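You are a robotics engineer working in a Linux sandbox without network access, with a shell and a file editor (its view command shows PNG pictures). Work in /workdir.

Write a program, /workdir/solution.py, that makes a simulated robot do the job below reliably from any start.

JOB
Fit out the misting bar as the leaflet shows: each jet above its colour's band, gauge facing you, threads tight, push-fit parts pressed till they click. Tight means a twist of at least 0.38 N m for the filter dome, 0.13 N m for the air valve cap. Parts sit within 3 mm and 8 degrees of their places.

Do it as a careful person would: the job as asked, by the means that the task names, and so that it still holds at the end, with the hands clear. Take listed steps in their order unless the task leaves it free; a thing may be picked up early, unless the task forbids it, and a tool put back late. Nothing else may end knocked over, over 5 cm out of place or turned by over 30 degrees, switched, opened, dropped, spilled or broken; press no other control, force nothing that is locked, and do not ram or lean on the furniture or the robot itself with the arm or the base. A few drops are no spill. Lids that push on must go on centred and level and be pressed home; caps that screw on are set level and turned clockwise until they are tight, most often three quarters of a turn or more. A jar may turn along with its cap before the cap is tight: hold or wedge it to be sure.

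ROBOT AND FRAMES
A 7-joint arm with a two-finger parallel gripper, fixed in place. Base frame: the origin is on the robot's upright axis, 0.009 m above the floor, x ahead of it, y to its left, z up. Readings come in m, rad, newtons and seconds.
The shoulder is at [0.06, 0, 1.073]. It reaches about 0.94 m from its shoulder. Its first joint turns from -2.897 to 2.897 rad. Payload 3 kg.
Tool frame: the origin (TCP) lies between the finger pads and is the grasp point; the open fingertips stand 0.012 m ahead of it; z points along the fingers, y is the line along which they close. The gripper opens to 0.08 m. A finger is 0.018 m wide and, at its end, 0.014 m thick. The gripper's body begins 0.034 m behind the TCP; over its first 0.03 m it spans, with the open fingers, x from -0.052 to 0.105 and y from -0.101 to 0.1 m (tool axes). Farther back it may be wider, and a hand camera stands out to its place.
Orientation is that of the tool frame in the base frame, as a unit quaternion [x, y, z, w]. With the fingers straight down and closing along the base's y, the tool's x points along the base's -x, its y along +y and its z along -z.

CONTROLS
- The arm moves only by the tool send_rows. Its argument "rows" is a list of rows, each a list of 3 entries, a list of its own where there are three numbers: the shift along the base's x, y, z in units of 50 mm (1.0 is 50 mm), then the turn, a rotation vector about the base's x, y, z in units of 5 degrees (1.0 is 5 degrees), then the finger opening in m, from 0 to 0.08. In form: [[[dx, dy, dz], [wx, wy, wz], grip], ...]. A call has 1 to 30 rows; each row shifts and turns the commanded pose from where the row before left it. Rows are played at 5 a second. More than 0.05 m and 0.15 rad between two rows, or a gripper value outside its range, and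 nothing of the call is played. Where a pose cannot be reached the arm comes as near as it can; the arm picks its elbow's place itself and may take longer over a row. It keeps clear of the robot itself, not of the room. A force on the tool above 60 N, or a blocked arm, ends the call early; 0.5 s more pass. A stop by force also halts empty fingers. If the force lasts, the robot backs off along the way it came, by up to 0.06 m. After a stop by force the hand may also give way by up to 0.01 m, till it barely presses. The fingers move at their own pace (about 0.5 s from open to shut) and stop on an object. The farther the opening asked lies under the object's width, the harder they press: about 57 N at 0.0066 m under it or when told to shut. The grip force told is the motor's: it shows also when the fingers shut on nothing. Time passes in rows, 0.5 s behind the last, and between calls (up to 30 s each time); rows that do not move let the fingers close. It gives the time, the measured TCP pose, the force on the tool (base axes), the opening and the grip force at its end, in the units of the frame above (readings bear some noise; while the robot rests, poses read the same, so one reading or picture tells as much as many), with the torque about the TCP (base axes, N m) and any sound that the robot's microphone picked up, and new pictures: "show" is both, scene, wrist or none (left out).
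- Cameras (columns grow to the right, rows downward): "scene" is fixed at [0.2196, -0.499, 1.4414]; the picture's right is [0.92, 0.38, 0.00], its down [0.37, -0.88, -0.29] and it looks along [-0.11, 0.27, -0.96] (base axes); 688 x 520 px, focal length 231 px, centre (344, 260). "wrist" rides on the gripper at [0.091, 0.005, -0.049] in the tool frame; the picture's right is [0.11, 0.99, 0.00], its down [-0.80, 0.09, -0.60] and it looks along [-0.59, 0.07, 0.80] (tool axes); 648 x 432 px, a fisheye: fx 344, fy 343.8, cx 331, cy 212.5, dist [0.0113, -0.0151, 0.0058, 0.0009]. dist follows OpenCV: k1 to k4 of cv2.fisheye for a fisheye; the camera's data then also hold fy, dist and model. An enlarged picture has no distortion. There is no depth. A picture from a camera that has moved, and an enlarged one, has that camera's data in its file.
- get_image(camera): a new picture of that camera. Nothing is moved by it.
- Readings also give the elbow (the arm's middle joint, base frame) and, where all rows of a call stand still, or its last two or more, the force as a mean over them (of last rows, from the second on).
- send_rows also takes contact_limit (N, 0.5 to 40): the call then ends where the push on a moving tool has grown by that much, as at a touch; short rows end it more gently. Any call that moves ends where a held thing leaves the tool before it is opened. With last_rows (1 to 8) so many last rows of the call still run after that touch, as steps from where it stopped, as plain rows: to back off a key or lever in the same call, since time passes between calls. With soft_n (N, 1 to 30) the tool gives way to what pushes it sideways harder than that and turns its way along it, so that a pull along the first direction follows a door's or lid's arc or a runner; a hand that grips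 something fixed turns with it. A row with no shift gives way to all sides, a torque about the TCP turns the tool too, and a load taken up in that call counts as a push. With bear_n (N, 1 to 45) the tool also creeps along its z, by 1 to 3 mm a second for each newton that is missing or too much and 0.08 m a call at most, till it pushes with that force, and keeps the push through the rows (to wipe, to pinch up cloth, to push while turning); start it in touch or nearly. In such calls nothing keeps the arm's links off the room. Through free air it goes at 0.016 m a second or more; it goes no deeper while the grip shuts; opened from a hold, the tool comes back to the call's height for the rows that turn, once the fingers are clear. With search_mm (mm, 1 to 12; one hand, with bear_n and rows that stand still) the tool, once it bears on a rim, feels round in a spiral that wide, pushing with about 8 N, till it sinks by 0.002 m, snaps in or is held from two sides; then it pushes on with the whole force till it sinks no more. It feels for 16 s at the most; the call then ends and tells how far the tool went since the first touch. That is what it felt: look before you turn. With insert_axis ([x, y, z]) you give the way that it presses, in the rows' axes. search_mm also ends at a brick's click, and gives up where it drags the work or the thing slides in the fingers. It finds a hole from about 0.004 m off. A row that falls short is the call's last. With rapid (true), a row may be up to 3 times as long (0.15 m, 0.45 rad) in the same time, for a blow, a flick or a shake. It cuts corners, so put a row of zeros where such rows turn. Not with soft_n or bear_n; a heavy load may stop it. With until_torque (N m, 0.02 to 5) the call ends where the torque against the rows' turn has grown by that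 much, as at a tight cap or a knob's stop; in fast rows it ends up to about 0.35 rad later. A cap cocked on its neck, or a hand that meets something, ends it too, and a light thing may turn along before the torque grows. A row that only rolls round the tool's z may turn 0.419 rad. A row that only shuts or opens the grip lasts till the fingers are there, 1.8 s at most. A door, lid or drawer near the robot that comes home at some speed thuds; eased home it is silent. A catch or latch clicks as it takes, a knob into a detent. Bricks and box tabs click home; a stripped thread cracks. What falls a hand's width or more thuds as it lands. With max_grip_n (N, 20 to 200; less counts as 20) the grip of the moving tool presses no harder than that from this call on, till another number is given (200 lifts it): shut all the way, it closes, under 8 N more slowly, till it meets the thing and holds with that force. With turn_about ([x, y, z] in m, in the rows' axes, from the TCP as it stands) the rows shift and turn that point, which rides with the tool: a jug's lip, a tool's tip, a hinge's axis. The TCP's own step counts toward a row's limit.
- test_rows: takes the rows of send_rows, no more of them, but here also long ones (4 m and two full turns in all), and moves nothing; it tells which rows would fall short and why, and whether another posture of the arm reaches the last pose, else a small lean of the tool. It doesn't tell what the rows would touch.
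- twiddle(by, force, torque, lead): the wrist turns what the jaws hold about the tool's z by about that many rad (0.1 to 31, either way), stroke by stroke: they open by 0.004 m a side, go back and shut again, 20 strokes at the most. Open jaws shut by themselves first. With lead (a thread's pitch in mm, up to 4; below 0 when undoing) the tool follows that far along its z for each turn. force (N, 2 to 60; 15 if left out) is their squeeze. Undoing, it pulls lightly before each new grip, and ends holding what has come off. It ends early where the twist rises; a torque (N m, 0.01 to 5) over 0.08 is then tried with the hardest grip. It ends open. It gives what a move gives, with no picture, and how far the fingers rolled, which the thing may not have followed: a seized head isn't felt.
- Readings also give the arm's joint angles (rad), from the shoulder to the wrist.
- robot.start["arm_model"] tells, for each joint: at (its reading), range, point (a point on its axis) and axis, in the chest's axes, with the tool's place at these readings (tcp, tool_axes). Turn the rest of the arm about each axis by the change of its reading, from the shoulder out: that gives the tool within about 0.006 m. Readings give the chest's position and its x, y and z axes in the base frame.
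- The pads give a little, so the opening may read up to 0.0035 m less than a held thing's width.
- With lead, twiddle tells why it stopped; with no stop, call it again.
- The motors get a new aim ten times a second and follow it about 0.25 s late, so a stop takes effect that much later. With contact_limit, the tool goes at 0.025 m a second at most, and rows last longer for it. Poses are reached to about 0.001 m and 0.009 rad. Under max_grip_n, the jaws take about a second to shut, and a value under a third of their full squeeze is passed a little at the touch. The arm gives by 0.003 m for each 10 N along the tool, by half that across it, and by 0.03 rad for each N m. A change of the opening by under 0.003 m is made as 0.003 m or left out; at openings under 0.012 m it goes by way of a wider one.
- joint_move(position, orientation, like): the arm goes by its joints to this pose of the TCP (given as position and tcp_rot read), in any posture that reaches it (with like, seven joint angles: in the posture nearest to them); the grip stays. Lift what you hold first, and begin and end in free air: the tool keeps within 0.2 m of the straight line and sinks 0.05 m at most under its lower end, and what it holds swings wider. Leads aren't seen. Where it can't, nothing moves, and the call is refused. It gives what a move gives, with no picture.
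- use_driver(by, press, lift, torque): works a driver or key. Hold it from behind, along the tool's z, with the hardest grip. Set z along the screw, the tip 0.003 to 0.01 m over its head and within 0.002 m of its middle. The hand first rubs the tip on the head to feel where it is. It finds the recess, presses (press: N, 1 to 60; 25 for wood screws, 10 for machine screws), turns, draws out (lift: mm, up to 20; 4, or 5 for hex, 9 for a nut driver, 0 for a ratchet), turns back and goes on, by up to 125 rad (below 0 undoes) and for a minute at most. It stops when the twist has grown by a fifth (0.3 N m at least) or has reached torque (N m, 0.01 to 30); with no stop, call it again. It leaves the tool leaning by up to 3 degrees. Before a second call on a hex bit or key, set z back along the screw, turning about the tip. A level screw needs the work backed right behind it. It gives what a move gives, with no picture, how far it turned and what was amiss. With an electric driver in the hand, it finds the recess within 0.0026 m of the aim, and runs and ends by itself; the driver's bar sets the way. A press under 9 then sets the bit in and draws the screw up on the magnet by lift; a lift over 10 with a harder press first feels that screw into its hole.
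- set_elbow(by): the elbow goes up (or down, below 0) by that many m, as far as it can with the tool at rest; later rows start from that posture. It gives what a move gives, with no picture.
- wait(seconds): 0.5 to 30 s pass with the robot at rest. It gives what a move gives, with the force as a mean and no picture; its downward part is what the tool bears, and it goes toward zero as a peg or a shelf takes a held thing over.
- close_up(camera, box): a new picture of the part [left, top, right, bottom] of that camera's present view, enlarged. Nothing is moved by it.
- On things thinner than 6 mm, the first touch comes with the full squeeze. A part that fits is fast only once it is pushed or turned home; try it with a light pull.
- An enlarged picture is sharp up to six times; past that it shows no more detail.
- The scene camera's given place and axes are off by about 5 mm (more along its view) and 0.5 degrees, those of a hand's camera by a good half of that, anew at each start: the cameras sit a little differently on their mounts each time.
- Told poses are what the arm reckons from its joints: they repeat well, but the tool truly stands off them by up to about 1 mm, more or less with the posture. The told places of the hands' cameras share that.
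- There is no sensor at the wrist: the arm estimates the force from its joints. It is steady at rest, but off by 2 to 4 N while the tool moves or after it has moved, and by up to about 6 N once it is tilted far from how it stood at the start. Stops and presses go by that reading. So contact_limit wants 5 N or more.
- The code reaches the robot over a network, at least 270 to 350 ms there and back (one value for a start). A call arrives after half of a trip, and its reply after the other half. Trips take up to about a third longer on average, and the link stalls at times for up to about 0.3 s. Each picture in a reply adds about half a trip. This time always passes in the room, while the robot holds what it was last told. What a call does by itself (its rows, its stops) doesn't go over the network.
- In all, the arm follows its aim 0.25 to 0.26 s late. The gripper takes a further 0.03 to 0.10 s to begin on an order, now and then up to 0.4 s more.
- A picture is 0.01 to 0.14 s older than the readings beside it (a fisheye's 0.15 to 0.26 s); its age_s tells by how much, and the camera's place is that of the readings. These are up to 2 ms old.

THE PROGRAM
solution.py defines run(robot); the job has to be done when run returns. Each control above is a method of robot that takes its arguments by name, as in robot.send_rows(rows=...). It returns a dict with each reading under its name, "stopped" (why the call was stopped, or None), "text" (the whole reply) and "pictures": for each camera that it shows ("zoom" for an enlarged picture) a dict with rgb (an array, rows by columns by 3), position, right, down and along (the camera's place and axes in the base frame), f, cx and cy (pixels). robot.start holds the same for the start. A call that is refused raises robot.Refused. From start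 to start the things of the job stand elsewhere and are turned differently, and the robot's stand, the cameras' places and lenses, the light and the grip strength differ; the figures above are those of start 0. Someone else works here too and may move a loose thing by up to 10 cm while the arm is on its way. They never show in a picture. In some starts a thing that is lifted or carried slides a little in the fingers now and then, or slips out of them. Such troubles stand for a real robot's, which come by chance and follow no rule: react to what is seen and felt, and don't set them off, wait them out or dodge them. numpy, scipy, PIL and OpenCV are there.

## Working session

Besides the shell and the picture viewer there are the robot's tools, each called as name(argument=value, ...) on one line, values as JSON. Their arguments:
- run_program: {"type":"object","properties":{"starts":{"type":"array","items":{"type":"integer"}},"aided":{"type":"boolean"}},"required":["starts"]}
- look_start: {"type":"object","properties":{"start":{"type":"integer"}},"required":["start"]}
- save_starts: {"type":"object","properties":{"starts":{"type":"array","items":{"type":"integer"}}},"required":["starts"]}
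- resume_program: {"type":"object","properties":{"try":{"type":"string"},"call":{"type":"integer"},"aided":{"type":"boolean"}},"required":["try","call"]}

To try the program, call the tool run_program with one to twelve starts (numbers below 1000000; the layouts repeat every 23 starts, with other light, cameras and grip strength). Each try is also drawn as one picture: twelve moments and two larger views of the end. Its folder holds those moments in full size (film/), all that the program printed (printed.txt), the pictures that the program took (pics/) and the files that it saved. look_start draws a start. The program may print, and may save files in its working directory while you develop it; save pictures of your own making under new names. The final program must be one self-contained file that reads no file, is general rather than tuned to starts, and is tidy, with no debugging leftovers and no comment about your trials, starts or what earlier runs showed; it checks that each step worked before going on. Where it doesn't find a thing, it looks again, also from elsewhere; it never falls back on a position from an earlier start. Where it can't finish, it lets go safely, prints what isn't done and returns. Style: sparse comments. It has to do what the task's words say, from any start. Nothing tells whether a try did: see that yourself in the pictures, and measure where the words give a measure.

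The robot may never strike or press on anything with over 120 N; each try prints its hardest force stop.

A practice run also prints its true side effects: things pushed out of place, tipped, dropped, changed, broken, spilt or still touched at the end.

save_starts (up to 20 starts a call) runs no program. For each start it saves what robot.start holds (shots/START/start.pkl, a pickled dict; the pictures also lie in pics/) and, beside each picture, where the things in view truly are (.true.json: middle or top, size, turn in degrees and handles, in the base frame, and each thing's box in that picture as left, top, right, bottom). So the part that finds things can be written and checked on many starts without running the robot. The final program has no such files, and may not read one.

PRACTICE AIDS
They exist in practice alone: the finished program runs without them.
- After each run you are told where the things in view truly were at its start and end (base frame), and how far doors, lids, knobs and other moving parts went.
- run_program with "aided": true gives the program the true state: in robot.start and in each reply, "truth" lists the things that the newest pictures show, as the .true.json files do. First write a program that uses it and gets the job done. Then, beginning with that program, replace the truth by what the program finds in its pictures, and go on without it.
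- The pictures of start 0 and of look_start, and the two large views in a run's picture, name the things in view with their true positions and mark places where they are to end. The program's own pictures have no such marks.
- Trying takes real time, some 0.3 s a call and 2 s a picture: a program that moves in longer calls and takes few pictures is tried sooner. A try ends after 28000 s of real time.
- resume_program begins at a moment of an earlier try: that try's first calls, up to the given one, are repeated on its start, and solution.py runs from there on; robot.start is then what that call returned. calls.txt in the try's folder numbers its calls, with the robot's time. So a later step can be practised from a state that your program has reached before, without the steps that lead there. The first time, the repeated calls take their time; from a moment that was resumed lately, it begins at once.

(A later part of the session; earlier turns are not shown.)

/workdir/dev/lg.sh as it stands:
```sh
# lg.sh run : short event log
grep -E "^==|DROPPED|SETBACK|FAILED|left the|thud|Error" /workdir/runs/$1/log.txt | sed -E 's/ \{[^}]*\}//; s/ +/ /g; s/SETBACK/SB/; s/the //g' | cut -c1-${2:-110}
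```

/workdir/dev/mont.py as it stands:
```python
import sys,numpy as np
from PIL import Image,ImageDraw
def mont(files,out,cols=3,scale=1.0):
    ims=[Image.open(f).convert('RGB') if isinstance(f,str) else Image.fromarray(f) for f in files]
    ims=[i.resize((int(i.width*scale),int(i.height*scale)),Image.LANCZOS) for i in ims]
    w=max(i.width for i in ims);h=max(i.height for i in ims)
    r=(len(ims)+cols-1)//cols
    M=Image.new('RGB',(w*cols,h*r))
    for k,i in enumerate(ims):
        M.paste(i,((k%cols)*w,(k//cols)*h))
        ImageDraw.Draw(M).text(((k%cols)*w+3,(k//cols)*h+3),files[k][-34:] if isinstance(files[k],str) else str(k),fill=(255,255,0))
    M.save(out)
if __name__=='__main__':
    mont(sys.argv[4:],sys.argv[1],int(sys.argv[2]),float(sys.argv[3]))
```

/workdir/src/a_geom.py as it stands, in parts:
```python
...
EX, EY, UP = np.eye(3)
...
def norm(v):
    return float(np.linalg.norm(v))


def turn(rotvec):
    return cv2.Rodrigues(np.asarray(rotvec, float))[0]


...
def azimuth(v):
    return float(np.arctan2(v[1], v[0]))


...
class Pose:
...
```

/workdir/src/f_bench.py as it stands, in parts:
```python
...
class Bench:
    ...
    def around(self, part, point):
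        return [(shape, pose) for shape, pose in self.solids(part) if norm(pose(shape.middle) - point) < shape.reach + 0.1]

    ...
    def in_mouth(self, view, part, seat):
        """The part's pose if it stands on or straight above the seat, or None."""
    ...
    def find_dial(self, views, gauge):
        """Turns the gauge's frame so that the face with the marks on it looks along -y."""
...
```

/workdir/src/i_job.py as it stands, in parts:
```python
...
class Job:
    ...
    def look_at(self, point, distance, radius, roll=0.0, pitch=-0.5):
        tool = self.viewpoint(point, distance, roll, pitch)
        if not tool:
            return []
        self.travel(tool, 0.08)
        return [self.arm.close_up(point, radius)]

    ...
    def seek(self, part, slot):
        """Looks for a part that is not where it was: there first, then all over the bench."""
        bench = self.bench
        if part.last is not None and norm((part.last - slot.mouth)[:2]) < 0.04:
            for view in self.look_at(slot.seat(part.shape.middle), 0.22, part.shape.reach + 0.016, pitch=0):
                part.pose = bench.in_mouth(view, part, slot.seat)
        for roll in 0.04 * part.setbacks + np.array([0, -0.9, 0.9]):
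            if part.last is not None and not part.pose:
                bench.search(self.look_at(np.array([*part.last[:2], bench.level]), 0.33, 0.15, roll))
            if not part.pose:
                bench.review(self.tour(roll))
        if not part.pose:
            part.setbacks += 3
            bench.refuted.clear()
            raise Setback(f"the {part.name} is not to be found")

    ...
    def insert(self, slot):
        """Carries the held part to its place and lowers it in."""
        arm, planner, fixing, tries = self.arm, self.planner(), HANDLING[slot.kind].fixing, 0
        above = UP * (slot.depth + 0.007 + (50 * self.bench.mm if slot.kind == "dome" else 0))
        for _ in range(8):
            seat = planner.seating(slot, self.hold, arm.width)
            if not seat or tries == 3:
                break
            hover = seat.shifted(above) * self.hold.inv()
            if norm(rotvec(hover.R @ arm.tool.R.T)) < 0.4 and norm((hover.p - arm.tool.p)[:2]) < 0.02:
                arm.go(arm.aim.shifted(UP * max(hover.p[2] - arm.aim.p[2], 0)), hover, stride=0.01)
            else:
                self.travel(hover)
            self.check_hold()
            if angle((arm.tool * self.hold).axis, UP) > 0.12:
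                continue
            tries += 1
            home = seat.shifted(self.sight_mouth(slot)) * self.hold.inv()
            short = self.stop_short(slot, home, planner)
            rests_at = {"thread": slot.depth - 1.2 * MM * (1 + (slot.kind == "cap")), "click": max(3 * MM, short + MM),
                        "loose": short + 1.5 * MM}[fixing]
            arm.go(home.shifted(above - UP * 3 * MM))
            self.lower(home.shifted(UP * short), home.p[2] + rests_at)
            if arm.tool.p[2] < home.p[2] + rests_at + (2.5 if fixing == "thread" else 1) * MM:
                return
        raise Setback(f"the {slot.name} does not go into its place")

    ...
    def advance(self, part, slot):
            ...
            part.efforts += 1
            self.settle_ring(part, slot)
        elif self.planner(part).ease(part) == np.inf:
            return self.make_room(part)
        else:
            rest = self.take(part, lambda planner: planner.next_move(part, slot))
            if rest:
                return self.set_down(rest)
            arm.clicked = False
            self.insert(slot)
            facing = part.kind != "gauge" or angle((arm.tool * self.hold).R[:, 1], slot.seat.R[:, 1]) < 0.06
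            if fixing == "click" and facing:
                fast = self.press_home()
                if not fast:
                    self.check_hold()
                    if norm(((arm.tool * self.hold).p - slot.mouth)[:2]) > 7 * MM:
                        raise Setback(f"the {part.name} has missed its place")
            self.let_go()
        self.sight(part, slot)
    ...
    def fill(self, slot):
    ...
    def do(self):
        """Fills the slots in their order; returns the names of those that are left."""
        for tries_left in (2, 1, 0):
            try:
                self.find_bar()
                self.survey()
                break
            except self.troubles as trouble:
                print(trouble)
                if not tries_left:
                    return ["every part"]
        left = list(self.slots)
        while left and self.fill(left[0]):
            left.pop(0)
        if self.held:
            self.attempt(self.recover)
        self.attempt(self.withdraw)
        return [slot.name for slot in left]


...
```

```bash
cd /workdir; cat src/f_bench.py
```

```text
# ---------------------------------------------------------------- what is on the bench

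HUES = {"blue": (222, 25), "green": (138, 25), "orange": (21, 12), "red": (-1, 18), "yellow": (46, 9)}
STOCK = [("float", "yellow"), ("ring", "red"), ("cartridge", "yellow"), ("cap", "red"), ("dome", "black"),
         ("gauge", "grey")] + [("riser", "black"), ("spreader", "grey")] * 4 + [("jet", c) for c in COLOURS]
FIXED_PLACES = (("float", "valve"), ("ring", "head"), ("cartridge", "head"), ("cap", "valve"), ("dome", "head"),
                ("gauge", "gauge port"))
LYING_PITCH = {"spreader": 0.19, "dome": -0.02}
WORK_AREA = np.array([[-0.56, -0.36], [0.66, 0.26]])
LEAFLET_LEAN = np.radians(31)


def hsv(rgb):
    return cv2.cvtColor(np.float32(rgb).reshape(1, -1, 3), cv2.COLOR_RGB2HSV)[0].T.reshape((3,) + np.shape(rgb)[:-1])


def ramp(x, zero, one):
    return np.clip((x - zero) / (one - zero), 0, 1)


def warmth(rgb):
    return (rgb[..., 0] - rgb[..., 2]) / (rgb[..., 0] + rgb[..., 2] + 0.05)


class Part:
    def __init__(self, kind, colour, shape):
        self.kind, self.colour, self.shape = kind, colour, shape
        self.name = f"{colour} jet" if kind == "jet" else kind
        self.pose = self.hue = self.last = self.safe_at = None
        self.fitted = self.handled = self.cornered = False
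        self.setbacks = self.efforts = 0
        self.shunned = []


class Slot:
    """The place of one part: in or on the mouth of its host, a (shape, pose) pair."""

    def __init__(self, kind, host, mm, name=None):
        self.kind, self.host, self.name = kind, host, name or kind
        self.depth = HANDLING[kind].depth * mm
        self.mouth = host[1](UP * host[0].height)
        self.seat = Pose(self.mouth - UP * self.depth, host[1].R)

    def rise(self, pose):
        """How far a part at that pose stands above the seat; endless if it is not in the mouth."""
        off, highest = pose.p - self.seat.p, self.depth + 2 * MM * (HANDLING[self.kind].fixing == "thread")
        return off[2] if norm(off[:2]) < 3 * MM and off[2] < highest and pose.axis[2] > 0.99 else np.inf


class Bench:
    """The bar, the parts and the things round them, as far as they have been seen."""

    def __init__(self, bar, scale, views):
        self.bar, self.mm, self.shapes = bar, MM * scale, make_shapes(scale)
        self.level = bar.p[2]
        self.parts = [Part(kind, colour, self.shapes[kind]) for kind, colour in STOCK]
        self.ports = [Pose(bar(np.array([x, 0, PORT_TOP]) * self.mm), bar.R) for x in PORT_X]
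        self.sites = {name: Pose(bar(np.array([x, 0, top]) * self.mm), bar.R) for name, (x, top) in FIXTURES.items()}
        self.rack = self.board = self.leaflet = self.wood = None
        self.front, self.refuted = WORK_AREA[0, 1], []
        rim = np.array([heading(a) for a in np.arange(12) * np.pi / 6]) * 7 * self.mm
        self.white = self.colour_at([(view, port.p + rim) for view in views for port in self.ports])
        self.bands = self.read_bands(views)

    def slots(self):
        """Every place to be filled, in the leaflet's order."""
        def stacked(kind, below, names):
            return [Slot(kind, (self.shapes[s.kind], s.seat), self.mm, name) for s, name in zip(below, names)]

        fixed = [Slot(kind, (self.shapes[site], self.sites[site]), self.mm) for kind, site in FIXED_PLACES]
        risers = [Slot("riser", (self.shapes["port"], port), self.mm) for port in self.ports]
        jets = stacked("jet", risers, [f"{band} jet" for band in self.bands])
        return fixed + risers + jets + stacked("spreader", jets, [None] * 4)

    @staticmethod
    def colour_at(spots):
        seen = [sample(view.smooth(0.8), view.project(points))[view.inside(view.project(points), 2)
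                                                               & ~behind_hand(view, points)] for view, points in spots]
        return np.median(np.concatenate(seen), 0)

    def read_bands(self, views):
        """The band colour of each port; the light shifts all four hues alike."""
        hues = []
        for port in self.ports:
            spots = [(view, np.array([port.p + (heading(azimuth(view.cam.p - port.p) + a) * 10.8 - UP * 7) * self.mm
                                      for a in np.linspace(-0.7, 0.7, 7)])) for view in views]
            hues.append(hsv(self.colour_at(spots) / self.white)[0])

        def mismatch(order):
            off = wrap(np.radians(np.array(hues) - [HUES[colour][0] for colour in order]))
            return off.var() + 0.1 * off.mean() ** 2

        return min(permutations(COLOURS), key=mismatch)

    def tint(self, colour):
        """A function that tells, from 0 to 1, how much pixels have that colour."""
        def share(rgb):
            rgb = rgb / self.white
            hue, saturation, value = hsv(rgb)
            if colour in HUES:
                middle, width = HUES[colour]
                pale = 0.28 if middle > 90 else np.clip(hsv(self.wood)[1] + 0.04, 0.42, 0.54)
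                off = np.abs((hue - middle + 180) % 360 - 180)
                return ramp(off, width + 3, width - 2) * ramp(saturation, pale, pale + 0.13)
            if colour == "black":
                return ramp((rgb[..., 0] - rgb[..., 2]) / (self.wood[0] - self.wood[2]), 0.5, 0.2) * ramp(value, 0.72, 0.5)
            return ramp(warmth(rgb) / warmth(self.wood), 0.7, 0.1) * ramp(value, 0.35, 0.55)

        return share

    def slabs(self):
        """The flat things on the bench, each as a frame and two corners in it."""
        known = [(self.bar, PLATE), (self.rack, RACK), (self.board, BOARD)] + [(self.bar, clamp) for clamp in CLAMPS]
        return [(frame, corners * self.mm) for frame, corners in known if frame]

    def support(self, point):
        tops = [high[2] for frame, (low, high) in self.slabs()
                if np.all(((frame.local(point) > low) & (frame.local(point) < high))[:2])]
        return self.level + max(tops, default=0)

    def solids(self, *but):
        """The bar's fittings and the parts, as (shape, pose) pairs."""
        return ([(self.shapes["pipe"], self.bar)] + [(self.shapes["port"], port) for port in self.ports]
                + [(self.shapes[name], pose) for name, pose in self.sites.items()]
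                + [(part.shape, part.pose) for part in self.parts if part.pose and part not in but])

    def around(self, part, point):
        return [(shape, pose) for shape, pose in self.solids(part) if norm(pose(shape.middle) - point) < shape.reach + 0.1]

    def holder(self, part, pose):
        """What hides some of a part that stands in the rack or on the peg."""
        foot = HOLDER_LEVEL.get(part.kind, np.inf) * self.mm + self.level
        if pose.axis[2] < 0.9 or abs(pose.p[2] - foot) > 7 * MM:
            return []
        if part.kind == "ring":
            return [(self.shapes["peg"], Pose([*pose.p[:2], foot]))]
        return [(self.shapes["holder"], Pose([*pose.p[:2], self.level]))]

    def likeness(self, view, part, pose, others, by_colour=True):
        """How well the picture bears out that the part is at that pose, from 0 to 1, and how much of it shows."""
        slack = ROUGHNESS.get(part.kind, 0.35 * MM)
        match = Match(view, part.shape, pose, max(MM, 1.5 * slack), others)
        if match.share < 0.3 or match.outline.sum() < 8:
            return 0.0, 0.0
        inside = sample(view.smooth(0.8), match.uv - max(1.2 * MM / match.pixel, 2) * match.n)
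        edges = match.support(slack).mean()
        colour = self.tint(part.colour)(inside).mean() / (0.45 if part.kind in ("float", "ring", "cap", "jet") else 0.2)
        stem = match.P[:, 2] < 21 * self.mm
        if part.kind == "gauge" and stem.sum() > 15:  # its mirror sides make weak edges, so the brass stem counts too
            hue, saturation, _ = hsv(inside[stem] / self.white)
            edges *= 0.7 + 0.55 * ramp(np.mean((np.abs(hue - 44) < 14) & (saturation > hsv(self.wood)[1] + 0.1)), 0.1, 0.4)
        return edges * (min(1, colour) if by_colour else 1), match.share

    def stances(self, part):
        """The ways in which a part can rest: its rotation, and how high its foot is if it is in its holder."""
        upright = [turn(UP * a) for a in np.arange(12) * np.pi / 12] if part.kind == "gauge" else [np.eye(3)]
        ways = [(R, None) for R in upright if part.kind not in ("riser", "jet")]
        if part.kind in HOLDER_LEVEL:
            ways.append((np.eye(3), HOLDER_LEVEL[part.kind] * self.mm))
        if part.kind in ("cap", "dome", "spreader"):
            ways.append((turn(EX * np.pi), None))
        if part.kind == "ring" and part.handled:  # it may hang askew on its peg or on the bar
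            askew = [turn(heading(k * np.pi / 6) * tilt) for k in range(12) for tilt in (0.2, 0.42, 0.65)]
            ways += [(R, foot and foot * self.mm) for R in askew for foot in (None, 29, 46, 66)]
        if part.kind != "ring":
            lying = turn(EY * (np.pi / 2 - LYING_PITCH.get(part.kind, 0))) @ turn(UP * np.pi / 2)
            count = {"riser": 72, "gauge": 72, "dome": 48, "spreader": 16, "cap": 16}.get(part.kind, 24)
            ways += [(turn(UP * a) @ lying, None) for a in np.arange(count) * 2 * np.pi / count]
        if part.kind == "gauge":  # on its rim and the end of its stem
            ways += [(turn(UP * a) @ turn(EY * np.radians(67.5)), None) for a in np.arange(72) * np.pi / 36]
        return ways

    def resting(self, view, uv, shape, R, foot):
        middle = R @ shape.middle
        if foot is None:
            height = middle[2] - (shape.points @ R[2]).min()
            height += self.support(view.at_height(uv, self.level + height + 4 * MM))
        else:
            height = self.level + foot + middle[2]
        return Pose(view.at_height(uv, height) - middle, R)

    def recognise(self, view, part, uv, radius):
        """The likeliest pose of the part within radius of that pixel, with its likeness."""
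        shape = part.shape
        point = view.at_height(uv, self.level + shape.reach)
        others = [(s, p) for s, p in self.solids(part)
                  if norm(p(s.middle) - point) < s.reach + shape.reach + radius + 0.06]
        hunt = Hunt(view, shape, point, radius, None if part.colour == "grey" else self.tint(part.colour))
        tries = [(*hunt.best(self.resting(view, uv, shape, *way)), way) for way in self.stances(part)]
        tries.sort(key=lambda t: -t[0])
        best, spread = (0.0, None), np.array([3 * MM, 3 * MM, 1.5 * MM, 0.06, 0.06, 0.15])
        for score, spot, way in tries[:4] + [t for t in tries[4:] if t[2][0][2, 2] > 0.99][:2]:
            if score < max(0.14, 0.65 * tries[0][0]):
                continue
            start = self.resting(view, spot, shape, *way)
            round_it = others + self.holder(part, start)
            askew = part.kind == "ring" and start.axis[2] < 0.99
            pose = fit([view], shape, start, spread * (1 + 2 * askew), round_it, COARSE)
            likeness, share = self.likeness(view, part, pose, round_it)
            likeness *= min(1, 0.7 + share ** 2) * (1 - 0.08 * askew - 0.25 * (part.kind == "gauge" and start.axis[2] > 0.9))
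            if likeness > best[0] and abs((pose(shape.middle) - start(shape.middle))[2]) < 0.012:
                best = (likeness, pose)
        return best

    def confirm(self, view, part, pose):
        """The part's pose in a close view, given where it should be, or None."""
        middle = pose(part.shape.middle)
        others = self.around(part, middle) + self.holder(part, pose)
        starts = [pose]
        if part.kind == "jet" and pose.axis[2] < 0.7:
            starts.append(pose.turned(turn(UP * np.pi), pose(UP * 16 * self.mm)))
        fits = [fit([view], part.shape, start, [3 * MM, 3 * MM, MM, 0.05, 0.05, 0.15], others, COARSE) for start in starts]
        if part.kind == "gauge" and abs(pose.R[2, 1]) > 0.9:  # its mirror rim hardly shows, so try it dead flat too
            R = swing(fits[0].R[:, 1], UP * np.sign(pose.R[2, 1])) @ fits[0].R
            flat = self.resting(view, view.project(fits[0](part.shape.middle)), part.shape, R, None)
            fits.append(fit([view], part.shape, flat, [2 * MM, 2 * MM, 0.1 * MM, 1e-4, 1e-4, 0.1], others, COARSE))
        best = max([(self.likeness(view, part, found, others, part.kind != "spreader")[0], found) for found in fits],
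                   key=lambda b: b[0])
        if best[0] < 0.8:
            best = max(best, self.recognise(view, part, view.project(middle), 0.016), key=lambda b: b[0])
        self.score = best
        if best[0] < 0.52:
            return None
        flipped = part.kind == "gauge" and best[1].R[:, 1] @ pose.R[:, 1] < 0
        return best[1] * Pose(R=turn(UP * np.pi * flipped))

    def in_mouth(self, view, part, seat):
        """The part's pose if it stands on or straight above the seat, or None."""
        others = self.around(part, seat.p)
        axes = turn(UP * azimuth(seat.p - view.cam.p))
        fits = [fit([view], part.shape, seat.shifted(UP * rise * MM), [1e-6, 1.5 * MM, 2 * MM, 0.02, 0.01, 0.1], others, FINE, axes)
                for rise in (0, 2.5, 5, 7.5, 10)]
        best = max([(self.likeness(view, part, found, others)[0], found) for found in fits], key=lambda b: b[0])
        self.score = best
        return best[1] if best[0] > (0.8 if part.kind == "ring" else 0.6) else None

    def in_fingers(self, view, part, pose, by_colour):
        """The pose of a held part that may have slid or swung from where it was gripped, or None."""
        tool, others, best = view.tool, self.around(part, pose.p), (0.5, None)
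        loose = 0.08 if part.kind in ("gauge", "spreader", "ring") else 0.02
        for tip, drop in product((0, 0.25, -0.25, 0.6, -0.6), (0, 5 * MM, -5 * MM, 10 * MM)):
            start = pose.turned(turn(tool.R[:, 1] * tip), tool(UP * PAD_NOTCH[2])).shifted(-UP * drop)
            for reaches, play in ((FINE, 0.002), (COARSE, 0.1)):
                found = fit([view], part.shape, start, [2 * MM, 0.5 * MM, 2 * MM, loose, play, loose], others, reaches, tool.R)
                score = self.likeness(view, part, found, others, by_colour)[0] - 0.3 * angle(found.axis, pose.axis)
                best = max(best, (score, found), key=lambda b: b[0])
            if best[0] > 0.8:
                break
        return best[1]

    def borne_out(self, views, part, pose):
        """The part's mean likeness in those of the views that show its place, or 1 if none does."""
        others = self.solids(part) + self.holder(part, pose)
        scores = [self.likeness(view, part, fit([view], part.shape, pose, [1.5 * MM] * 3 + [0.04] * 3, others,
                                                (3.5 * MM,) + FINE), others)
                  for view in views if view.inside(view.project(pose(part.shape.middle)), 35)]
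        likeness, share = np.array(scores + [(1, 0.01)]).T
        return np.average(likeness, weights=share ** 2)

    def blobs(self, view, part):
        """Patches of the part's colour and size that no known thing accounts for: (strength, pixel)."""
        step = 3
        uv = np.stack(np.meshgrid(*[np.arange(1, n, step) for n in view.size]), -1)
        rgb = sample(view.smooth(1.5), uv)
        colour = self.tint(part.colour)(rgb).astype(np.float32)
        if part.colour == "grey":
            colour *= np.minimum(rgb.mean(2) / np.median(rgb), 1.5)
        points = view.at_height(uv, self.level + part.shape.reach)
        on_bar = self.bar.local(points)[..., :2]
        free = np.all((on_bar > (WORK_AREA[0, 0], self.front - 0.012)) & (on_bar < WORK_AREA[1]), -1)
        free[free] = ~behind_hand(view, points[free])
        free = free.astype(np.uint8)
        clouds = [pose(shape.points[::5]) for shape, pose in self.solids() if shape is not self.shapes["peg"]]
        for cloud in clouds + [self.leaflet_face(0.03)]:
            cloud = cloud[unit(cloud - view.cam.p) @ view.cam.axis > 0.3]
            if len(cloud) > 2:
                cv2.fillConvexPoly(free, cv2.convexHull(np.int32(view.project(cloud) / step)), 0)
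        free = cv2.erode(free, None)
        size = 0.7 * part.shape.radius / view.pixel(points[len(points) // 2, points.shape[1] // 2]) / step
        colour *= free if part.colour != "grey" else 1
        contrast = cv2.GaussianBlur(colour, (0, 0), size) - cv2.GaussianBlur(colour, (0, 0), 2.5 * size)
        contrast = contrast * (free | (part.kind == "ring")) / {"ring": 0.25, "cartridge": 0.5}.get(part.kind, 1)
        found = []
        while len(found) < 10:
            _, strength, _, spot = cv2.minMaxLoc(contrast)
            if strength < 0.07:
                break
            found.append((strength, uv[spot[::-1]]))
            cv2.circle(contrast, spot, int(2.5 * size) + 2, 0, -1)
        if part.kind == "spreader":  # grey on grey makes no patch
            plate = view.project(self.bar([np.array([x, y, 20]) * self.mm for x in range(-195, 315, 36) for y in (-32, 32)]))
            found += [(0.1, spot) for spot in plate[view.inside(plate, 60)]]
        if part.kind == "riser":  # they stand in a row
            row = [p.pose(p.shape.middle) for p in self.parts if p.kind == "riser" and p.pose and not p.fitted]
            beside = [view.project(a + unit(b - a) * side * self.mm) for a, b in zip(row, row[1:] + row[:1]) for side in (-60, 60)]
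            found += [(0.24, spot) for spot in beside if view.inside(spot, 40)]
        return found

    def search(self, views):
        """Looks in the views for the parts whose place is not known."""
        for weakest, enough in ((0.25, 0.72), (0.07, 0.6)):
            tried = {}
            for part in sorted(self.parts, key=lambda p: SEARCH_ORDER.index(p.kind)):
                if part.pose:
                    continue
                if part.name not in tried:
                    blobs = [(strength * view.centrality(uv), view, uv)
                             for view in views for strength, uv in self.blobs(view, part) if strength > weakest]
                    tried[part.name] = iter(sorted(blobs, key=lambda b: -b[0])[:120 if part.kind == "spreader" else 25])
                for _, view, uv in tried[part.name]:
                    if any(other.pose and other.name == part.name and view.covers(other, uv) for other in self.parts):
                        continue
                    likeness, pose = self.recognise(view, part, uv, max(part.shape.reach, 0.02))
                    needed = enough + 0.12 * (part.kind == "spreader")
                    plain = likeness > 0.75 and part.colour != "grey"
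                    if (likeness > needed and not self.taken(part, pose)
                            and (bo := self.borne_out([] if plain else [v for v in views if v is not view], part, pose)) > needed - 0.1):
                        part.pose, part.seen = pose, (likeness, view, bo)
                        if part.kind == "gauge":
                            self.find_dial(views, part)
                        break
        self.tell_red_from_orange(views)

    def review(self, views):
        """Forgets the places of loose parts that are no longer there, and looks for all that are missing."""
        for part in self.parts:
            if part.pose and not part.fitted and self.borne_out(views, part, part.pose) < 0.35:
                part.last, part.pose = part.pose.p, None
        self.search(views)
        self.find_rack(views)

    def tell_red_from_orange(self, views):
        jets = [part for part in self.parts if part.name in ("orange jet", "red jet")]
        for jet in jets:
            if jet.pose and jet.hue is None:
                body = jet.pose(jet.shape.points[::7] * [0.6, 0.6, 0.2] + UP * 13 * self.mm)
                jet.hue = wrap(np.radians(hsv(self.colour_at([(view, body) for view in views]) / self.white)[0]))
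        orange, red = jets
        if orange.pose and red.pose and orange.hue < red.hue:
            orange.pose, orange.hue, red.pose, red.hue = red.pose, red.hue, orange.pose, orange.hue

    def taken(self, part, pose):
        """Whether something else is already there, or close looks have shown that the part isn't."""
        points, middle = pose(part.shape.points[::3]), pose(part.shape.middle)
        if sum(kind == part.kind and norm(place - middle) < 8 * MM for kind, place in self.refuted) > 1:
            return True
        for shape, other in self.solids(part):
            if norm(other(shape.middle) - middle) < shape.reach + part.shape.reach:
                inside = (shape.crossings(other.local(points), np.ones(3)) > 0).sum(1) % 2
                if inside.mean() > (0.08 if part.kind == "spreader" else 0.3):
                    return True
        return any(other.pose and other is not part and not other.fitted
                   and norm(other.pose(other.shape.middle) - middle) < 0.012 for other in self.parts)

    def find_dial(self, views, gauge):
        """Turns the gauge's frame so that the face with the marks on it looks along -y."""
        centre = GAUGE_CENTRE * self.mm
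        sights = [(unit(gauge.pose.local(view.cam.p) - centre)[1], view) for view in views
                  if view.inside(view.project(gauge.pose(centre)), 30)]
        side, view = max(sights, key=lambda s: abs(s[0]), default=(0, None))
        if abs(side) < 0.3:
            return
        x, z = np.meshgrid(*[np.arange(-17, 17, 0.5)] * 2)
        face = gauge.pose(centre + np.stack([x, 0 * x + 11 * np.sign(side), z], -1) * self.mm)
        grey = cv2.GaussianBlur(sample(view.smooth(0.8), view.project(face)).mean(2), (0, 0), 0.8)
        marks = 1 - grey / (cv2.morphologyEx(grey, cv2.MORPH_CLOSE, np.ones((11, 11))) + 1e-6)
        self.marks = (side, np.percentile(marks[np.hypot(x, z) < 14], 90))
        if (self.marks[1] > 0.07) == (side > 0):
            gauge.pose = gauge.pose * Pose(R=turn(UP * np.pi))

    def leaflet_face(self, step):
        if self.leaflet is None:
            return np.zeros((0, 3))
        frame, width = self.leaflet
        x, z = np.meshgrid(np.linspace(0, width, int(width / step) + 2), np.arange(0, 0.38, step))
        return frame(np.stack([x, z * np.tan(LEAFLET_LEAN), z], -1).reshape(-1, 3))

    def map_top(self, views):
        """Finds the colour of the bench top, its front edge and the foot of the leaflet."""
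        cell, low, high = 4 * MM, np.array([-0.45, -0.45]), (0.55, 0.32)
        plans = [plan_view(view, self.bar, low, high, cell) for view in views]
        x, y = np.meshgrid(np.arange(low[0], high[0], cell), np.arange(low[1], high[1], cell))
        self.wood = np.median(np.concatenate([rgb[seen & (np.abs(y + 0.08) < 0.15)] for rgb, seen in plans]), 0) / self.white
        seen = np.any([seen for _, seen in plans], 0)
        wood = np.any([seen & (warmth(rgb / self.white) > 0.55 * warmth(self.wood)) for rgb, seen in plans], 0)
        self.front = y[np.argmax(wood.sum(1) > 0.6 * seen.sum(1) + 10), 0]
        paper = np.float32(np.where(wood, -1, seen & (y > PLATE[1, 1] * self.mm + 0.008)))
        best, middle = 0.7, tuple((np.array([0.06, 0.13]) - low) / cell)
        for yaw in np.arange(-30, 31):
            warp = cv2.getRotationMatrix2D(middle, float(yaw), 1)
            level = cv2.warpAffine(paper, warp, paper.shape[::-1])
            band = cv2.blur(level, (91, 5))
            _, score, _, (u, v) = cv2.minMaxLoc(band[6:] - band[:-6])
            if score > best:
                gaps = np.flatnonzero(np.r_[True, level[v + 4:v + 10, 1:-1].mean(0) < -0.3, True])
                left, right = min(gaps[gaps <= u].max(), u - 45), max(gaps[gaps >= u].min(), u + 45)
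                corner = cv2.invertAffineTransform(warp) @ [left, v + 3, 1] * cell + low
                best = score
                self.leaflet = (self.bar * Pose([*corner, 0], turn(UP * np.radians(yaw))), (right - left) * cell)

    def standing(self, kind):
        return [part.pose.p for part in self.parts if part.kind == kind and part.pose and self.holder(part, part.pose)]

    def find_rack(self, views):
        """Places the rack by its holes, unless it stands where it did."""
        cell, (low, high) = 2 * MM, WORK_AREA
        pits, covered, best = 0, 0.3, (0.25 * len(RACK_HOLES), None)
        for rgb, seen in (plan_view(view, self.bar.shifted(UP * RACK[1, 2] * self.mm), low, high, cell) for view in views):
            grey = rgb.mean(2) + 0.01
            pits, covered = pits + seen * (1 - grey / cv2.morphologyEx(grey, cv2.MORPH_CLOSE, np.ones((7, 7)))), covered + seen
        pits = cv2.GaussianBlur(pits / covered, (0, 0), 1) - cv2.GaussianBlur(pits / covered, (0, 0), 5) * 3
        for foot in self.standing("riser"):
            cv2.circle(pits, np.round((self.bar.local(foot)[:2] - low) / cell).astype(int).tolist(), 1, 0.4, -1)
        for R in (turn(UP * yaw) for yaw in np.radians(np.arange(-90, 90))):
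            holes = np.round(RACK_HOLES * self.mm @ R.T / cell).astype(int)
            _, score, _, spot = cv2.minMaxLoc(sum(np.roll(pits, (-y, -x), (0, 1)) for x, y, _ in holes))
            best = max(best, (score, self.bar * Pose([*(low + cell * np.array(spot)), 0], R)), key=lambda b: b[0])
        self.score = best
        if best[1] and (not self.rack or np.abs(best[1](RACK * self.mm) - self.rack(RACK * self.mm)).max() > 4 * MM):
            self.rack = best[1]

    def map_holders(self, views):
        """Places the rack by the risers that stand in it, and the ring's board by the hole beside the ring."""
        feet = sorted(self.standing("riser"), key=lambda p: p @ self.bar.R[:, 0])
        if len(feet) == 4:
            self.rack = Pose([*np.mean(feet, 0)[:2], self.level], turn(UP * azimuth(feet[-1] - feet[0])))
        else:
            self.find_rack(views)
        for foot in self.standing("ring"):
            def darkness(yaw):
                hole = Pose([*foot[:2], self.level], turn(UP * yaw))(BOARD_HOLE * self.mm)
                rim = np.array([heading(a) for a in np.arange(8) * np.pi / 4]) * self.mm
                spots = [[(view, hole + r * rim) for view in views] for r in (2.5, 12)]
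                return np.nan_to_num(self.colour_at(spots[0]).mean() / self.colour_at(spots[1]).mean(), nan=1)

            yaws = np.radians(np.arange(0, 360, 1.5))
            dark = np.array([darkness(yaw) for yaw in yaws])
            yaw = yaws[np.argmin(sum(np.roll(dark, k) for k in range(-2, 3)))]
            self.board = Pose([*foot[:2], self.level], turn(UP * yaw))
            self.sites["peg"] = Pose(self.board(UP * HOLDER_LEVEL["ring"] * self.mm))
```

```bash
cd /workdir/runs/061_start256; python /workdir/dev/mont.py /tmp/a.png 4 0.6 d211_see_gauge.jpg d214_see_gauge.jpg $(ls pics/* | grep -E "/(22[3-6])_" | grep png | head -2) d264_see_gauge.jpg d305_see_gauge.jpg d311_see_gauge.jpg d410_see_gauge.jpg; ls pics | sed -n '95,112p' | tr '\n' ' '; ls v22*.pkl
```

```text
203_zoom.json 203_zoom.png 210_zoom.json 210_zoom.png 217_zoom.json 217_zoom.png 229_zoom.json 229_zoom.png 233_zoom.json 233_zoom.png 240_zoom.json 240_zoom.png 241_zoom.json 241_zoom.png 246_zoom.json 246_zoom.png 250_zoom.json 250_zoom.png v224.pkl
v226.pkl
v228.pkl
```

View /tmp/a.png

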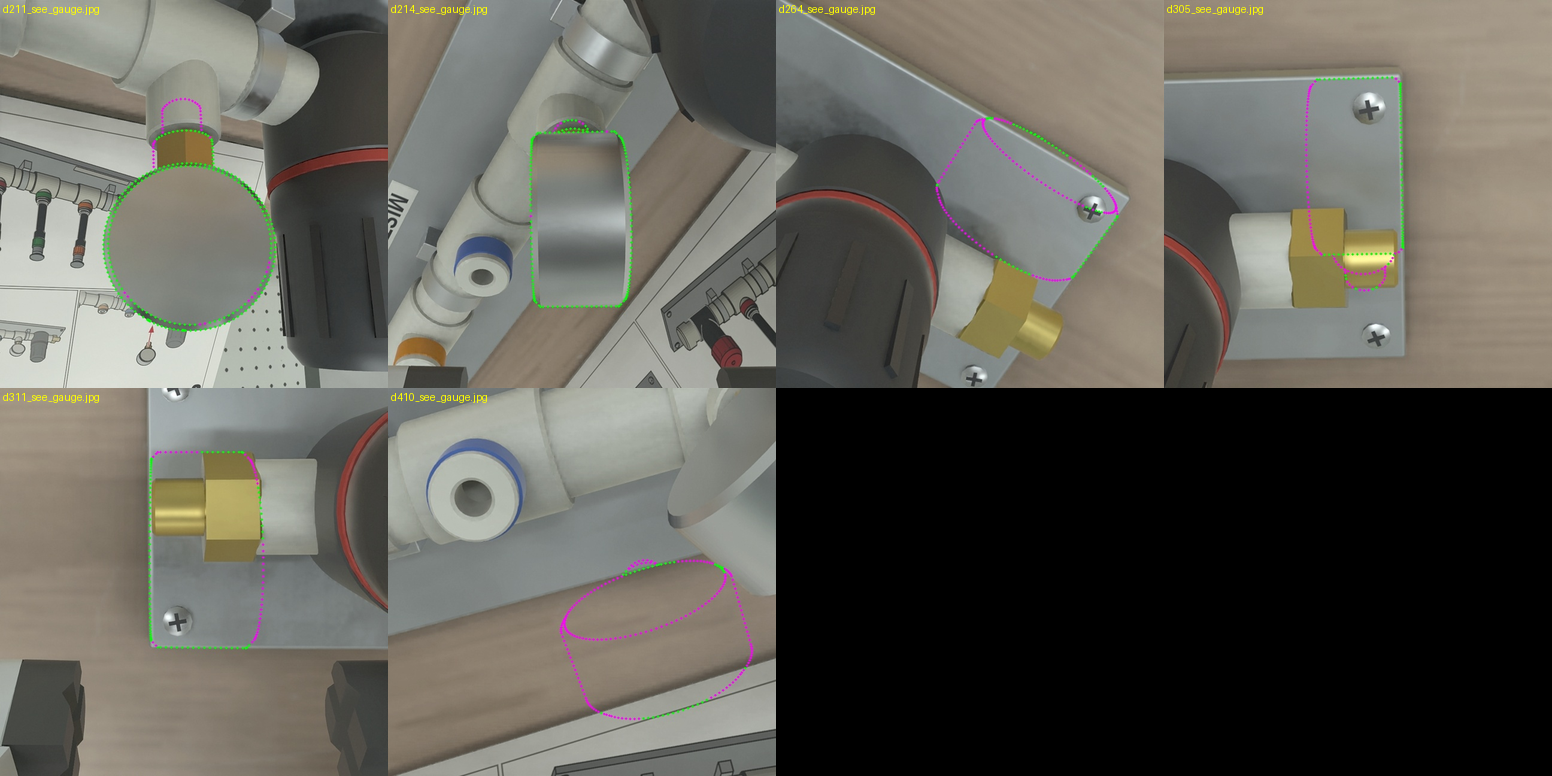

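```bash
cd /workdir; cat src/d_models.py; cat dev/lib.py
```

```text
# ---------------------------------------------------------------- the hand, the bar and the parts

SEEN_BOXES = 7
PAD_NOTCH, FINGERTIP = np.array([8.8, 0, 3.2]) * MM, np.array([9, 0, 12]) * MM
BENCH_HEIGHT = 0.735
PORT_X, PORT_TOP = np.array([0, 65, 130, 195]), 56
FIXTURES = {"gauge port": (-65, 58), "head": (-135, 70), "valve": (260, 78)}
PLATE = np.array([[-205, -44, 0], [314, 44, 8]])
CLAMPS = [np.array([[x - 5, -19, 0], [x + 5, 19, 18]]) for x in (-90, 32, 163, 226)]
RACK = np.array([[-115, -85, 0], [115, 25, 16]])
RACK_HOLES = np.array([[x, y, 0] for x in (-90, -30, 30, 90) for y in (0, -64)])
BOARD, BOARD_HOLE = np.array([[-40, -35, 0], [110, 35, 16]]), np.array([80, 0, 16])
GAUGE_CENTRE = UP * 44
RING_WALL = 24
ROUGHNESS = {"dome": 1.0 * MM, "cap": 0.7 * MM, "gauge": 0.6 * MM}
HOLDER_LEVEL = {"riser": 5, "ring": 25, "jet": 7}
SEARCH_ORDER = ("dome", "cap", "ring", "cartridge", "float", "gauge", "riser", "jet", "spreader")
COLOURS = ("blue", "orange", "green", "red")
ALONG_X = turn(EY * np.pi / 2)
ALONG_Y = turn(-EX * np.pi / 2)

# Heights in mm: where a part is gripped, how much higher will do, how deep it sits; the grip force in N.
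Handling = namedtuple("Handling", "grip leeway depth force fixing")
HANDLING = {
    "float": Handling(34, 6.5, 26, 25, "loose"),
    "ring": Handling(0.5, 5.5, 11.4, 20, "loose"),
    "cartridge": Handling(52, 6.5, 10, 30, "loose"),
    "cap": Handling(12, 6.5, 10.2, 40, "thread"),
    "dome": Handling(40, 6.5, 8, 200, "thread"),
    "gauge": Handling(44, 6.5, 12, 200, "click"),
    "riser": Handling(71, 7, 11, 200, "click"),
    "jet": Handling(16.5, 7, 9, 36, "click"),
    "spreader": Handling(16.9, 6.5, 8, 40, "click"),
}

PROFILES = {
    "port": [([(0, -11), (10.8, -11), (10.8, -3), (10, -3), (10, -1), (9, 0), (5, 0), (4.15, -0.9), (4.15, -10),
               (0, -10)], [3, 7])],
    "pipe": [([(0, -203), (8, -203), (8, -189), (14.5, -189)]
              + [(r, x + dx) for x in (-65, *PORT_X, 260) for r, dx in ((14, -18), (16, -18), (16, 18), (14, 18))]
              + [(14, 287), (17, 287), (17, 305), (0, 305)], [], Pose(UP * 28 * MM, ALONG_X))],
    "holder": [([(0, 0), (30, 0), (30, 16), (0, 16)], [])],
    "peg": [([(0, -9), (23.5, -9), (23.5, 0), (20.3, 0), (20.3, 5), (19, 6.5), (0, 6.5)], [])],
    "gauge port": [([(0, -12), (11, -12), (11, -1), (10, 0), (6.8, 0), (5.93, -0.9), (5.93, -11), (0, -11)], [5])],
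    "head": [([(0, -62), (26.7, -62), (26.7, -11.9), (26.4, -11.6), (21.5, -11.6), (21.5, -0.9), (20.6, 0), (16.3, 0),
               (15.6, -0.7), (15.6, -10), (0, -10)], [2, 5, 8])],
    "valve": [([(0, -35), (15, -35), (15, -1), (14, 0), (12, 0), (10.9, -1), (10.9, -30), (0, -30)], [5])],
    "float": [([(0, 0), (8, 0), (10, 2), (10, 34), (8, 36), (0, 36)], [])],
    "ring": [([(22.4, 0), (26.4, 0), (26.4, 3.5), (22.4, 3.5)], [])],
    "cartridge": [([(11.5, 0), (14, 0), (15, 1), (15, 5), (14.3, 5), (14.3, 28), (15, 28), (15, 32), (14.3, 32),
                    (14.3, 55), (15, 55), (15, 59), (14, 60), (11.5, 60)], [0, 4, 5, 8, 9, 13])],
    "cap": [([(15.5, 0), (19, 0), (19, 18.7), (15, 24.6), (2.9, 24.6), (2.9, 21.5), (13, 21.5), (15.5, 17)], [0, 4])],
    "dome": [([(22, 0), (26, 0), (26, 13.3), (24.3, 15.5), (23.4, 57), (18.5, 64.3), (0, 64.3), (0, 61), (17, 61),
               (22, 13)], [0])],
    "gauge": [([(0, 0), (4.8, 0), (5.75, 1), (5.75, 12), (8.7, 12), (8.7, 24), (0, 24)], []),
              ([(0, -11), (20.6, -11), (22, -9.6), (22, 9.6), (20.6, 11), (0, 11)], [1, 4], Pose(GAUGE_CENTRE * MM, ALONG_Y))],
    "riser": [([(0, 0), (3.2, 0), (4, 0.8), (4, 11), (7.5, 11), (7.5, 14), (6, 15), (6, 63), (8, 66), (8, 78), (7, 79),
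                (4.9, 79), (4.1, 78.2), (4.1, 69), (0, 69)], [12])],
    "jet": [([(0, 0), (3.2, 0), (4, 0.8), (4, 9), (8.6, 9), (8.6, 21.2), (7.1, 23), (3, 23), (3, 30), (2.2, 31),
              (0, 31)], [])],
    "spreader": [([(3.1, 0), (6.7, 0), (7.4, 0.7), (7.4, 10.3), (5.1, 12.3), (10.5, 16.2), (10.5, 17.8), (0, 17.8),
                   (0, 9), (3.1, 9)], [0, 3, 6])],
}


@lru_cache
def make_shapes(scale):
    return {name: Shape(*[Lathe(*spec, scale=scale) for spec in specs]) for name, specs in PROFILES.items()}


def hand_boxes(opening):
    """The hand as boxes (low corner, high corner) in tool axes; the fingertips come first."""
    w = opening / 2 / MM
    boxes = []
    for x, y0, y1, z0, z1 in ((9, 0, 13.5, -5, 12), (9.5, 5, 20, -15, -5), (10.5, 8, 26, -34, -15)):
        boxes += [((-x, w + y0, z0), (x, w + y1, z1)), ((-x, -w - y1, z0), (x, -w - y0, z1))]
    boxes += [((-19, -101, -55), (19, 101, -35)), ((-26, -104, -104), (26, 104, -55)),
              ((-53, -16, -81), (0, 16, -42)), ((66, -20, -84), (96, 20, -44)), ((96, -20, -84), (108, 20, -55)),
              ((25, -10, -100), (70, 10, -62)), ((-46, -46, -260), (46, 46, -88)),
              ((-56, -56, -160), (0, 0, -105)), ((-68, -68, -160), (-10, -10, -108)),
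              ((-82, -82, -160), (-28, -28, -110)), ((-62, -62, -270), (62, 62, -160))]
    return np.array(boxes) * MM


import pickle,sys,glob,json,time
exec(''.join(open(f).read() for f in sorted(glob.glob('/workdir/src/*.py'))))
from mont import mont
np.set_printoptions(precision=4,suppress=True,linewidth=200)
def draw(view,items,crop=None,others=()):
    im=np.clip(255*(view.rgb/255.)**0.8,0,255).astype(np.uint8).copy(); U=[]
    for sh,po in items:
        m=Match(view,sh,po,0.001,others)
        if not m.count: continue
        for (u,v),s in zip(m.uv,m.support()): cv2.circle(im,(int(u*16),int(v*16)),16,(0,255,0) if s>.5 else (255,0,255),-1,cv2.LINE_AA,4)
        U.append(m.uv)
    if crop and U:
        U=np.concatenate(U); c=(U.min(0)+U.max(0))/2; h=(U.max(0)-U.min(0)).max()/2*1.4+3
        im=cv2.warpAffine(im,np.array([[1,0,h-c[0]],[0,1,h-c[1]]])*crop/2/h,(crop,crop),flags=cv2.INTER_AREA)
    elif crop: im=cv2.resize(im,(crop,crop))
    return im
def truth(s):
    th={}
    for k in range(s%23,32,23):
      for c in ('scene','wrist'):
        for t in json.load(open(f'/workdir/shots/{k}/pics/000_{c}.true.json'))['things']:
            if not any(n==t['name'] and (norm(np.array(c)-t['centre'])<.01 or 'mist' not in n) for n,c in th): th[(t['name'],tuple(t['centre']))]=t
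    return list(th.values())
def undump(d):
    v=View.__new__(View); v.__dict__.update(d); v.cache={}
    for k in('told','cam','tool'): setattr(v,k,None if d[k] is None else Pose(*d[k]))
    return v
def survey(s):
    f=sorted(glob.glob(f'/workdir/runs/*_start{s}/survey.pkl'))[-1]
    D,b,st=pickle.load(open(f,'rb')); V={}
    for n,d in D: V.setdefault(n,[]).append(undump(d))
    return V,Pose(*b),st
def cal(s):
    V,_,st=survey(s); p,R,sc,mount=pickle.load(open('/workdir/dev/cal.pkl','rb'))[s]
    for vs in V.values():
        for v in vs: v.remount(mount)
    return V,Pose(p,R),sc,mount,st
class FakeRobot:
    def __init__(s,st): s.start=st
    def get_image(s,camera): return s.start
def bench(s):
    V,bar,sc,m,st=cal(s); B=Bench(bar,sc,V['cal']); d=pickle.load(open(f'/workdir/dev/bench/bench{s}.pkl','rb')); P=lambda p:p and Pose(*p)
    for p,q in zip(B.parts,d['parts']): p.pose=P(q)
    B.rack,B.board,B.wood,B.front=P(d['rack']),P(d['board']),d['wood'],d['front']; B.leaflet=d['leaf'] and (P(d['leaf'][0]),d['leaf'][1])
    if d['peg']: B.sites['peg']=P(d['peg'])
    A=Arm(FakeRobot(st)); A.mount=m
    return B,A,V
def runview(run,n):
    v=undump(pickle.load(open(f'/workdir/runs/{run}/v{n:03d}.pkl','rb')))
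    vs=sorted(int(f.split('/v')[-1][:-4]) for f in glob.glob(f'/workdir/runs/{run}/v*.pkl')); ps=sorted(glob.glob(f'/workdir/runs/{run}/pics/*_zoom.png'),key=lambda f:int(f.split('/')[-1].split('_')[0]))
    v.rgb=cv2.imread(ps[vs.index(n)])[...,::-1].copy(); return v
RESUMED={}
def runbench(run,n):
    d=pickle.load(open(f'/workdir/runs/{run}/s{n:03d}.pkl','rb')); P=lambda p:p and Pose(*p)
    ca,rb=Bench.__dict__['colour_at'],Bench.read_bands; Bench.colour_at=staticmethod(lambda s:d['white']); Bench.read_bands=lambda s,v:d['bands']
    B=Bench(P(d['bar']),d['sc'],[]); Bench.colour_at,Bench.read_bands=ca,rb
    for p,(q,f,h) in zip(B.parts,d['parts']): p.pose,p.fitted,p.hue=P(q),f,h
    B.rack,B.board,B.wood,B.front=P(d['rack']),P(d['board']),d['wood'],d['front']; B.leaflet=d['leaf'] and (P(d['leaf'][0]),d['leaf'][1])
    if d['peg']: B.sites['peg']=P(d['peg'])
    A=Arm(FakeRobot(survey(int(run.split('start')[1])%23)[2])); A.mount=d['mount']
    return B,A
```

```bash
cd /workdir; python - <<'E'
import sys; sys.path.insert(0,'/workdir/dev'); from ed import sub
sub('i_job.py',('''        """Looks for a part that is not where it was: there first, then all over the bench."""
        bench = self.bench
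        if part.last is not None and norm((part.last - slot.mouth)[:2]) < 0.04:
            for view in self.look_at(slot.seat(part.shape.middle), 0.22, part.shape.reach + 0.016, pitch=0):
                part.pose = bench.in_mouth(view, part, slot.seat)
''','''        """Looks for a part that is not where it was: in its slot, where it was, then all over the bench."""
        bench, gauge = self.bench, part.kind == "gauge"
        if part.offered:
            seats = [slot.seat * Pose(R=turn(UP * k * np.pi / 12)) for k in range(12 if gauge else 1)]
            views = [view for roll in (0, -1.2)[:1 + gauge]
                     for view in self.look_at(slot.seat(part.shape.middle), 0.22, part.shape.reach + 0.016, roll, 0)]
            part.pose = next(filter(None, (bench.in_mouth(view, part, *seats) for view in views)), None)
            if part.pose and gauge:
                bench.find_dial(views, part)
'''),('''            arm.clicked = False
            self.insert(slot)
''','''            arm.clicked = False
            self.insert(slot)
'''),('''            tries += 1
            home =''','''            tries, self.held.offered = tries + 1, True
            home ='''),
('''        left = list(self.slots)
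        while left and self.fill(left[0]):
            left.pop(0)
''','''        left = []
        for slot in self.slots:
            blocked = self.held or any(norm((slot.mouth - empty.mouth)[:2]) < 0.01 for empty in left)
            if blocked or not self.fill(slot):
                left.append(slot)
'''))
sub('f_bench.py',('self.fitted = self.handled = self.cornered = False','self.fitted = self.handled = self.offered = self.cornered = False'),
('''    def in_mouth(self, view, part, seat):
        """The part's pose if it stands on or straight above the seat, or None."""
        others = self.around(part, seat.p)
        axes = turn(UP * azimuth(seat.p - view.cam.p))
''','''    def in_mouth(self, view, part, *seats):
        """The part's pose if it stands on or straight above its seat, in one of the given turns, or None."""
        others = self.around(part, seats[0].p)
        axes = turn(UP * azimuth(seats[0].p - view.cam.p))
'''),('for rise in (0, 2.5, 5, 7.5, 10)]','for seat in seats for rise in (0, 2.5, 5, 7.5, 10)]'),
('(0.08 if part.kind == "spreader" else 0.3)','(0.08 if part.colour == "grey" else 0.3)'))
E
sh dev/lg.sh 061_start275 | head -20; grep -n -B6 -A3 "force on" runs/061_start275/log.txt | cut -c1-150
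```

```text
SB sight blue jet is not where it was expected
SB sight blue jet is not where it was expected
SB sight blue jet is not where it was expected
== #100 slot 0 float [ 337.1 -235.1 -0.4] tilt 0.3 az 45
== #114 slot 1 ring [-252.1 -209.8 26.9] tilt 1.7 az 129
 #130 send 2 t299 [-251.1 -208.8 31. ] F [-2. -0. -2.] w54.6 g55.9 stopped in row 2: held thing left tool 
== #169 slot 1 ring [-143.1 -0.7 68.3] tilt 13.4 az 88
== #193 slot 2 cartridge [-249.2 -47.2 0. ] tilt 0.3 az 34
== #207 slot 3 cap [ 392.7 -207. -1.5] tilt 1.0 az 170
SB sight cap is not where it was expected
== #212 slot 3 cap None
== #229 slot 3 cap [276.4 0. 77.7] tilt 0.4 az -134
== #237 slot 4 dome [-352.2 85.2 25.1] tilt 87.1 az -60
== #280 slot 4 dome [-143.1 0.2 72.2] tilt 0.5 az -129
== #288 slot 5 gauge [-45.1 -30.2 16.2] tilt 94.7 az -108
== #303 slot 5 gauge [-68.8 0.4 50.1] tilt 0.9 az 1
== #325 slot 6 riser [ 83.7 -127.1 5. ] tilt 0.3 az -28
== #341 slot 7 riser [ 147.5 -125.8 5.5] tilt 0.5 az -60
== #361 slot 8 riser [ 211.6 -125.4 5.3] tilt 0.3 az -174
== #377 slot 9 riser [ 275.3 -124.2 5.4] tilt 0.4 az -151
42-  #60 send 11  t143 [ 67.7 -83.2 170.1] F [-0.  1.  0.] w80.0 g0.1   
43- sight#61 blue jet 0.95 [ 91.3 -95.5   7.4] tilt 89.0 az 155 moved [-0.1  0.7  0.7]
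44-  #62 send 12  t148 [ 83.5 -84.5  62.8] F [ 0. -0.  0.] w0.0 g44.2   
45-  #63 send 20 {'contact_limit': 6} t152 [ 83.4 -83.8  33. ] F [0. 1. 1.] w0.0 g44.1 TOUCH  
46-  #64 send 2  t153 [ 83.3 -84.2  32.9] F [1. 1. 5.] w0.0 g43.8   
47-  #65 send 2  t155 [ 83.5 -83.8  32.8] F [ 0. -0.  9.] w0.0 g44.1   
48:  #66 send 16 {'contact_limit': 20} t157 [ 64.6 -79.8  28.3] F [ 0.  1. -1.] w0.0 g0.1 stopped in row 8: the force on the tool passed its limit at 
49-  #67 send 6  t159 [ 65.2 -80.1  74.1] F [1. 0. 1.] w0.0 g0.0   
50-  #68 send 11  t162 [ 48.2 -77.4 170.2] F [-1.  1. -0.] w80.0 g0.0   
51-SETBACK sight the blue jet is not where it was expected
```

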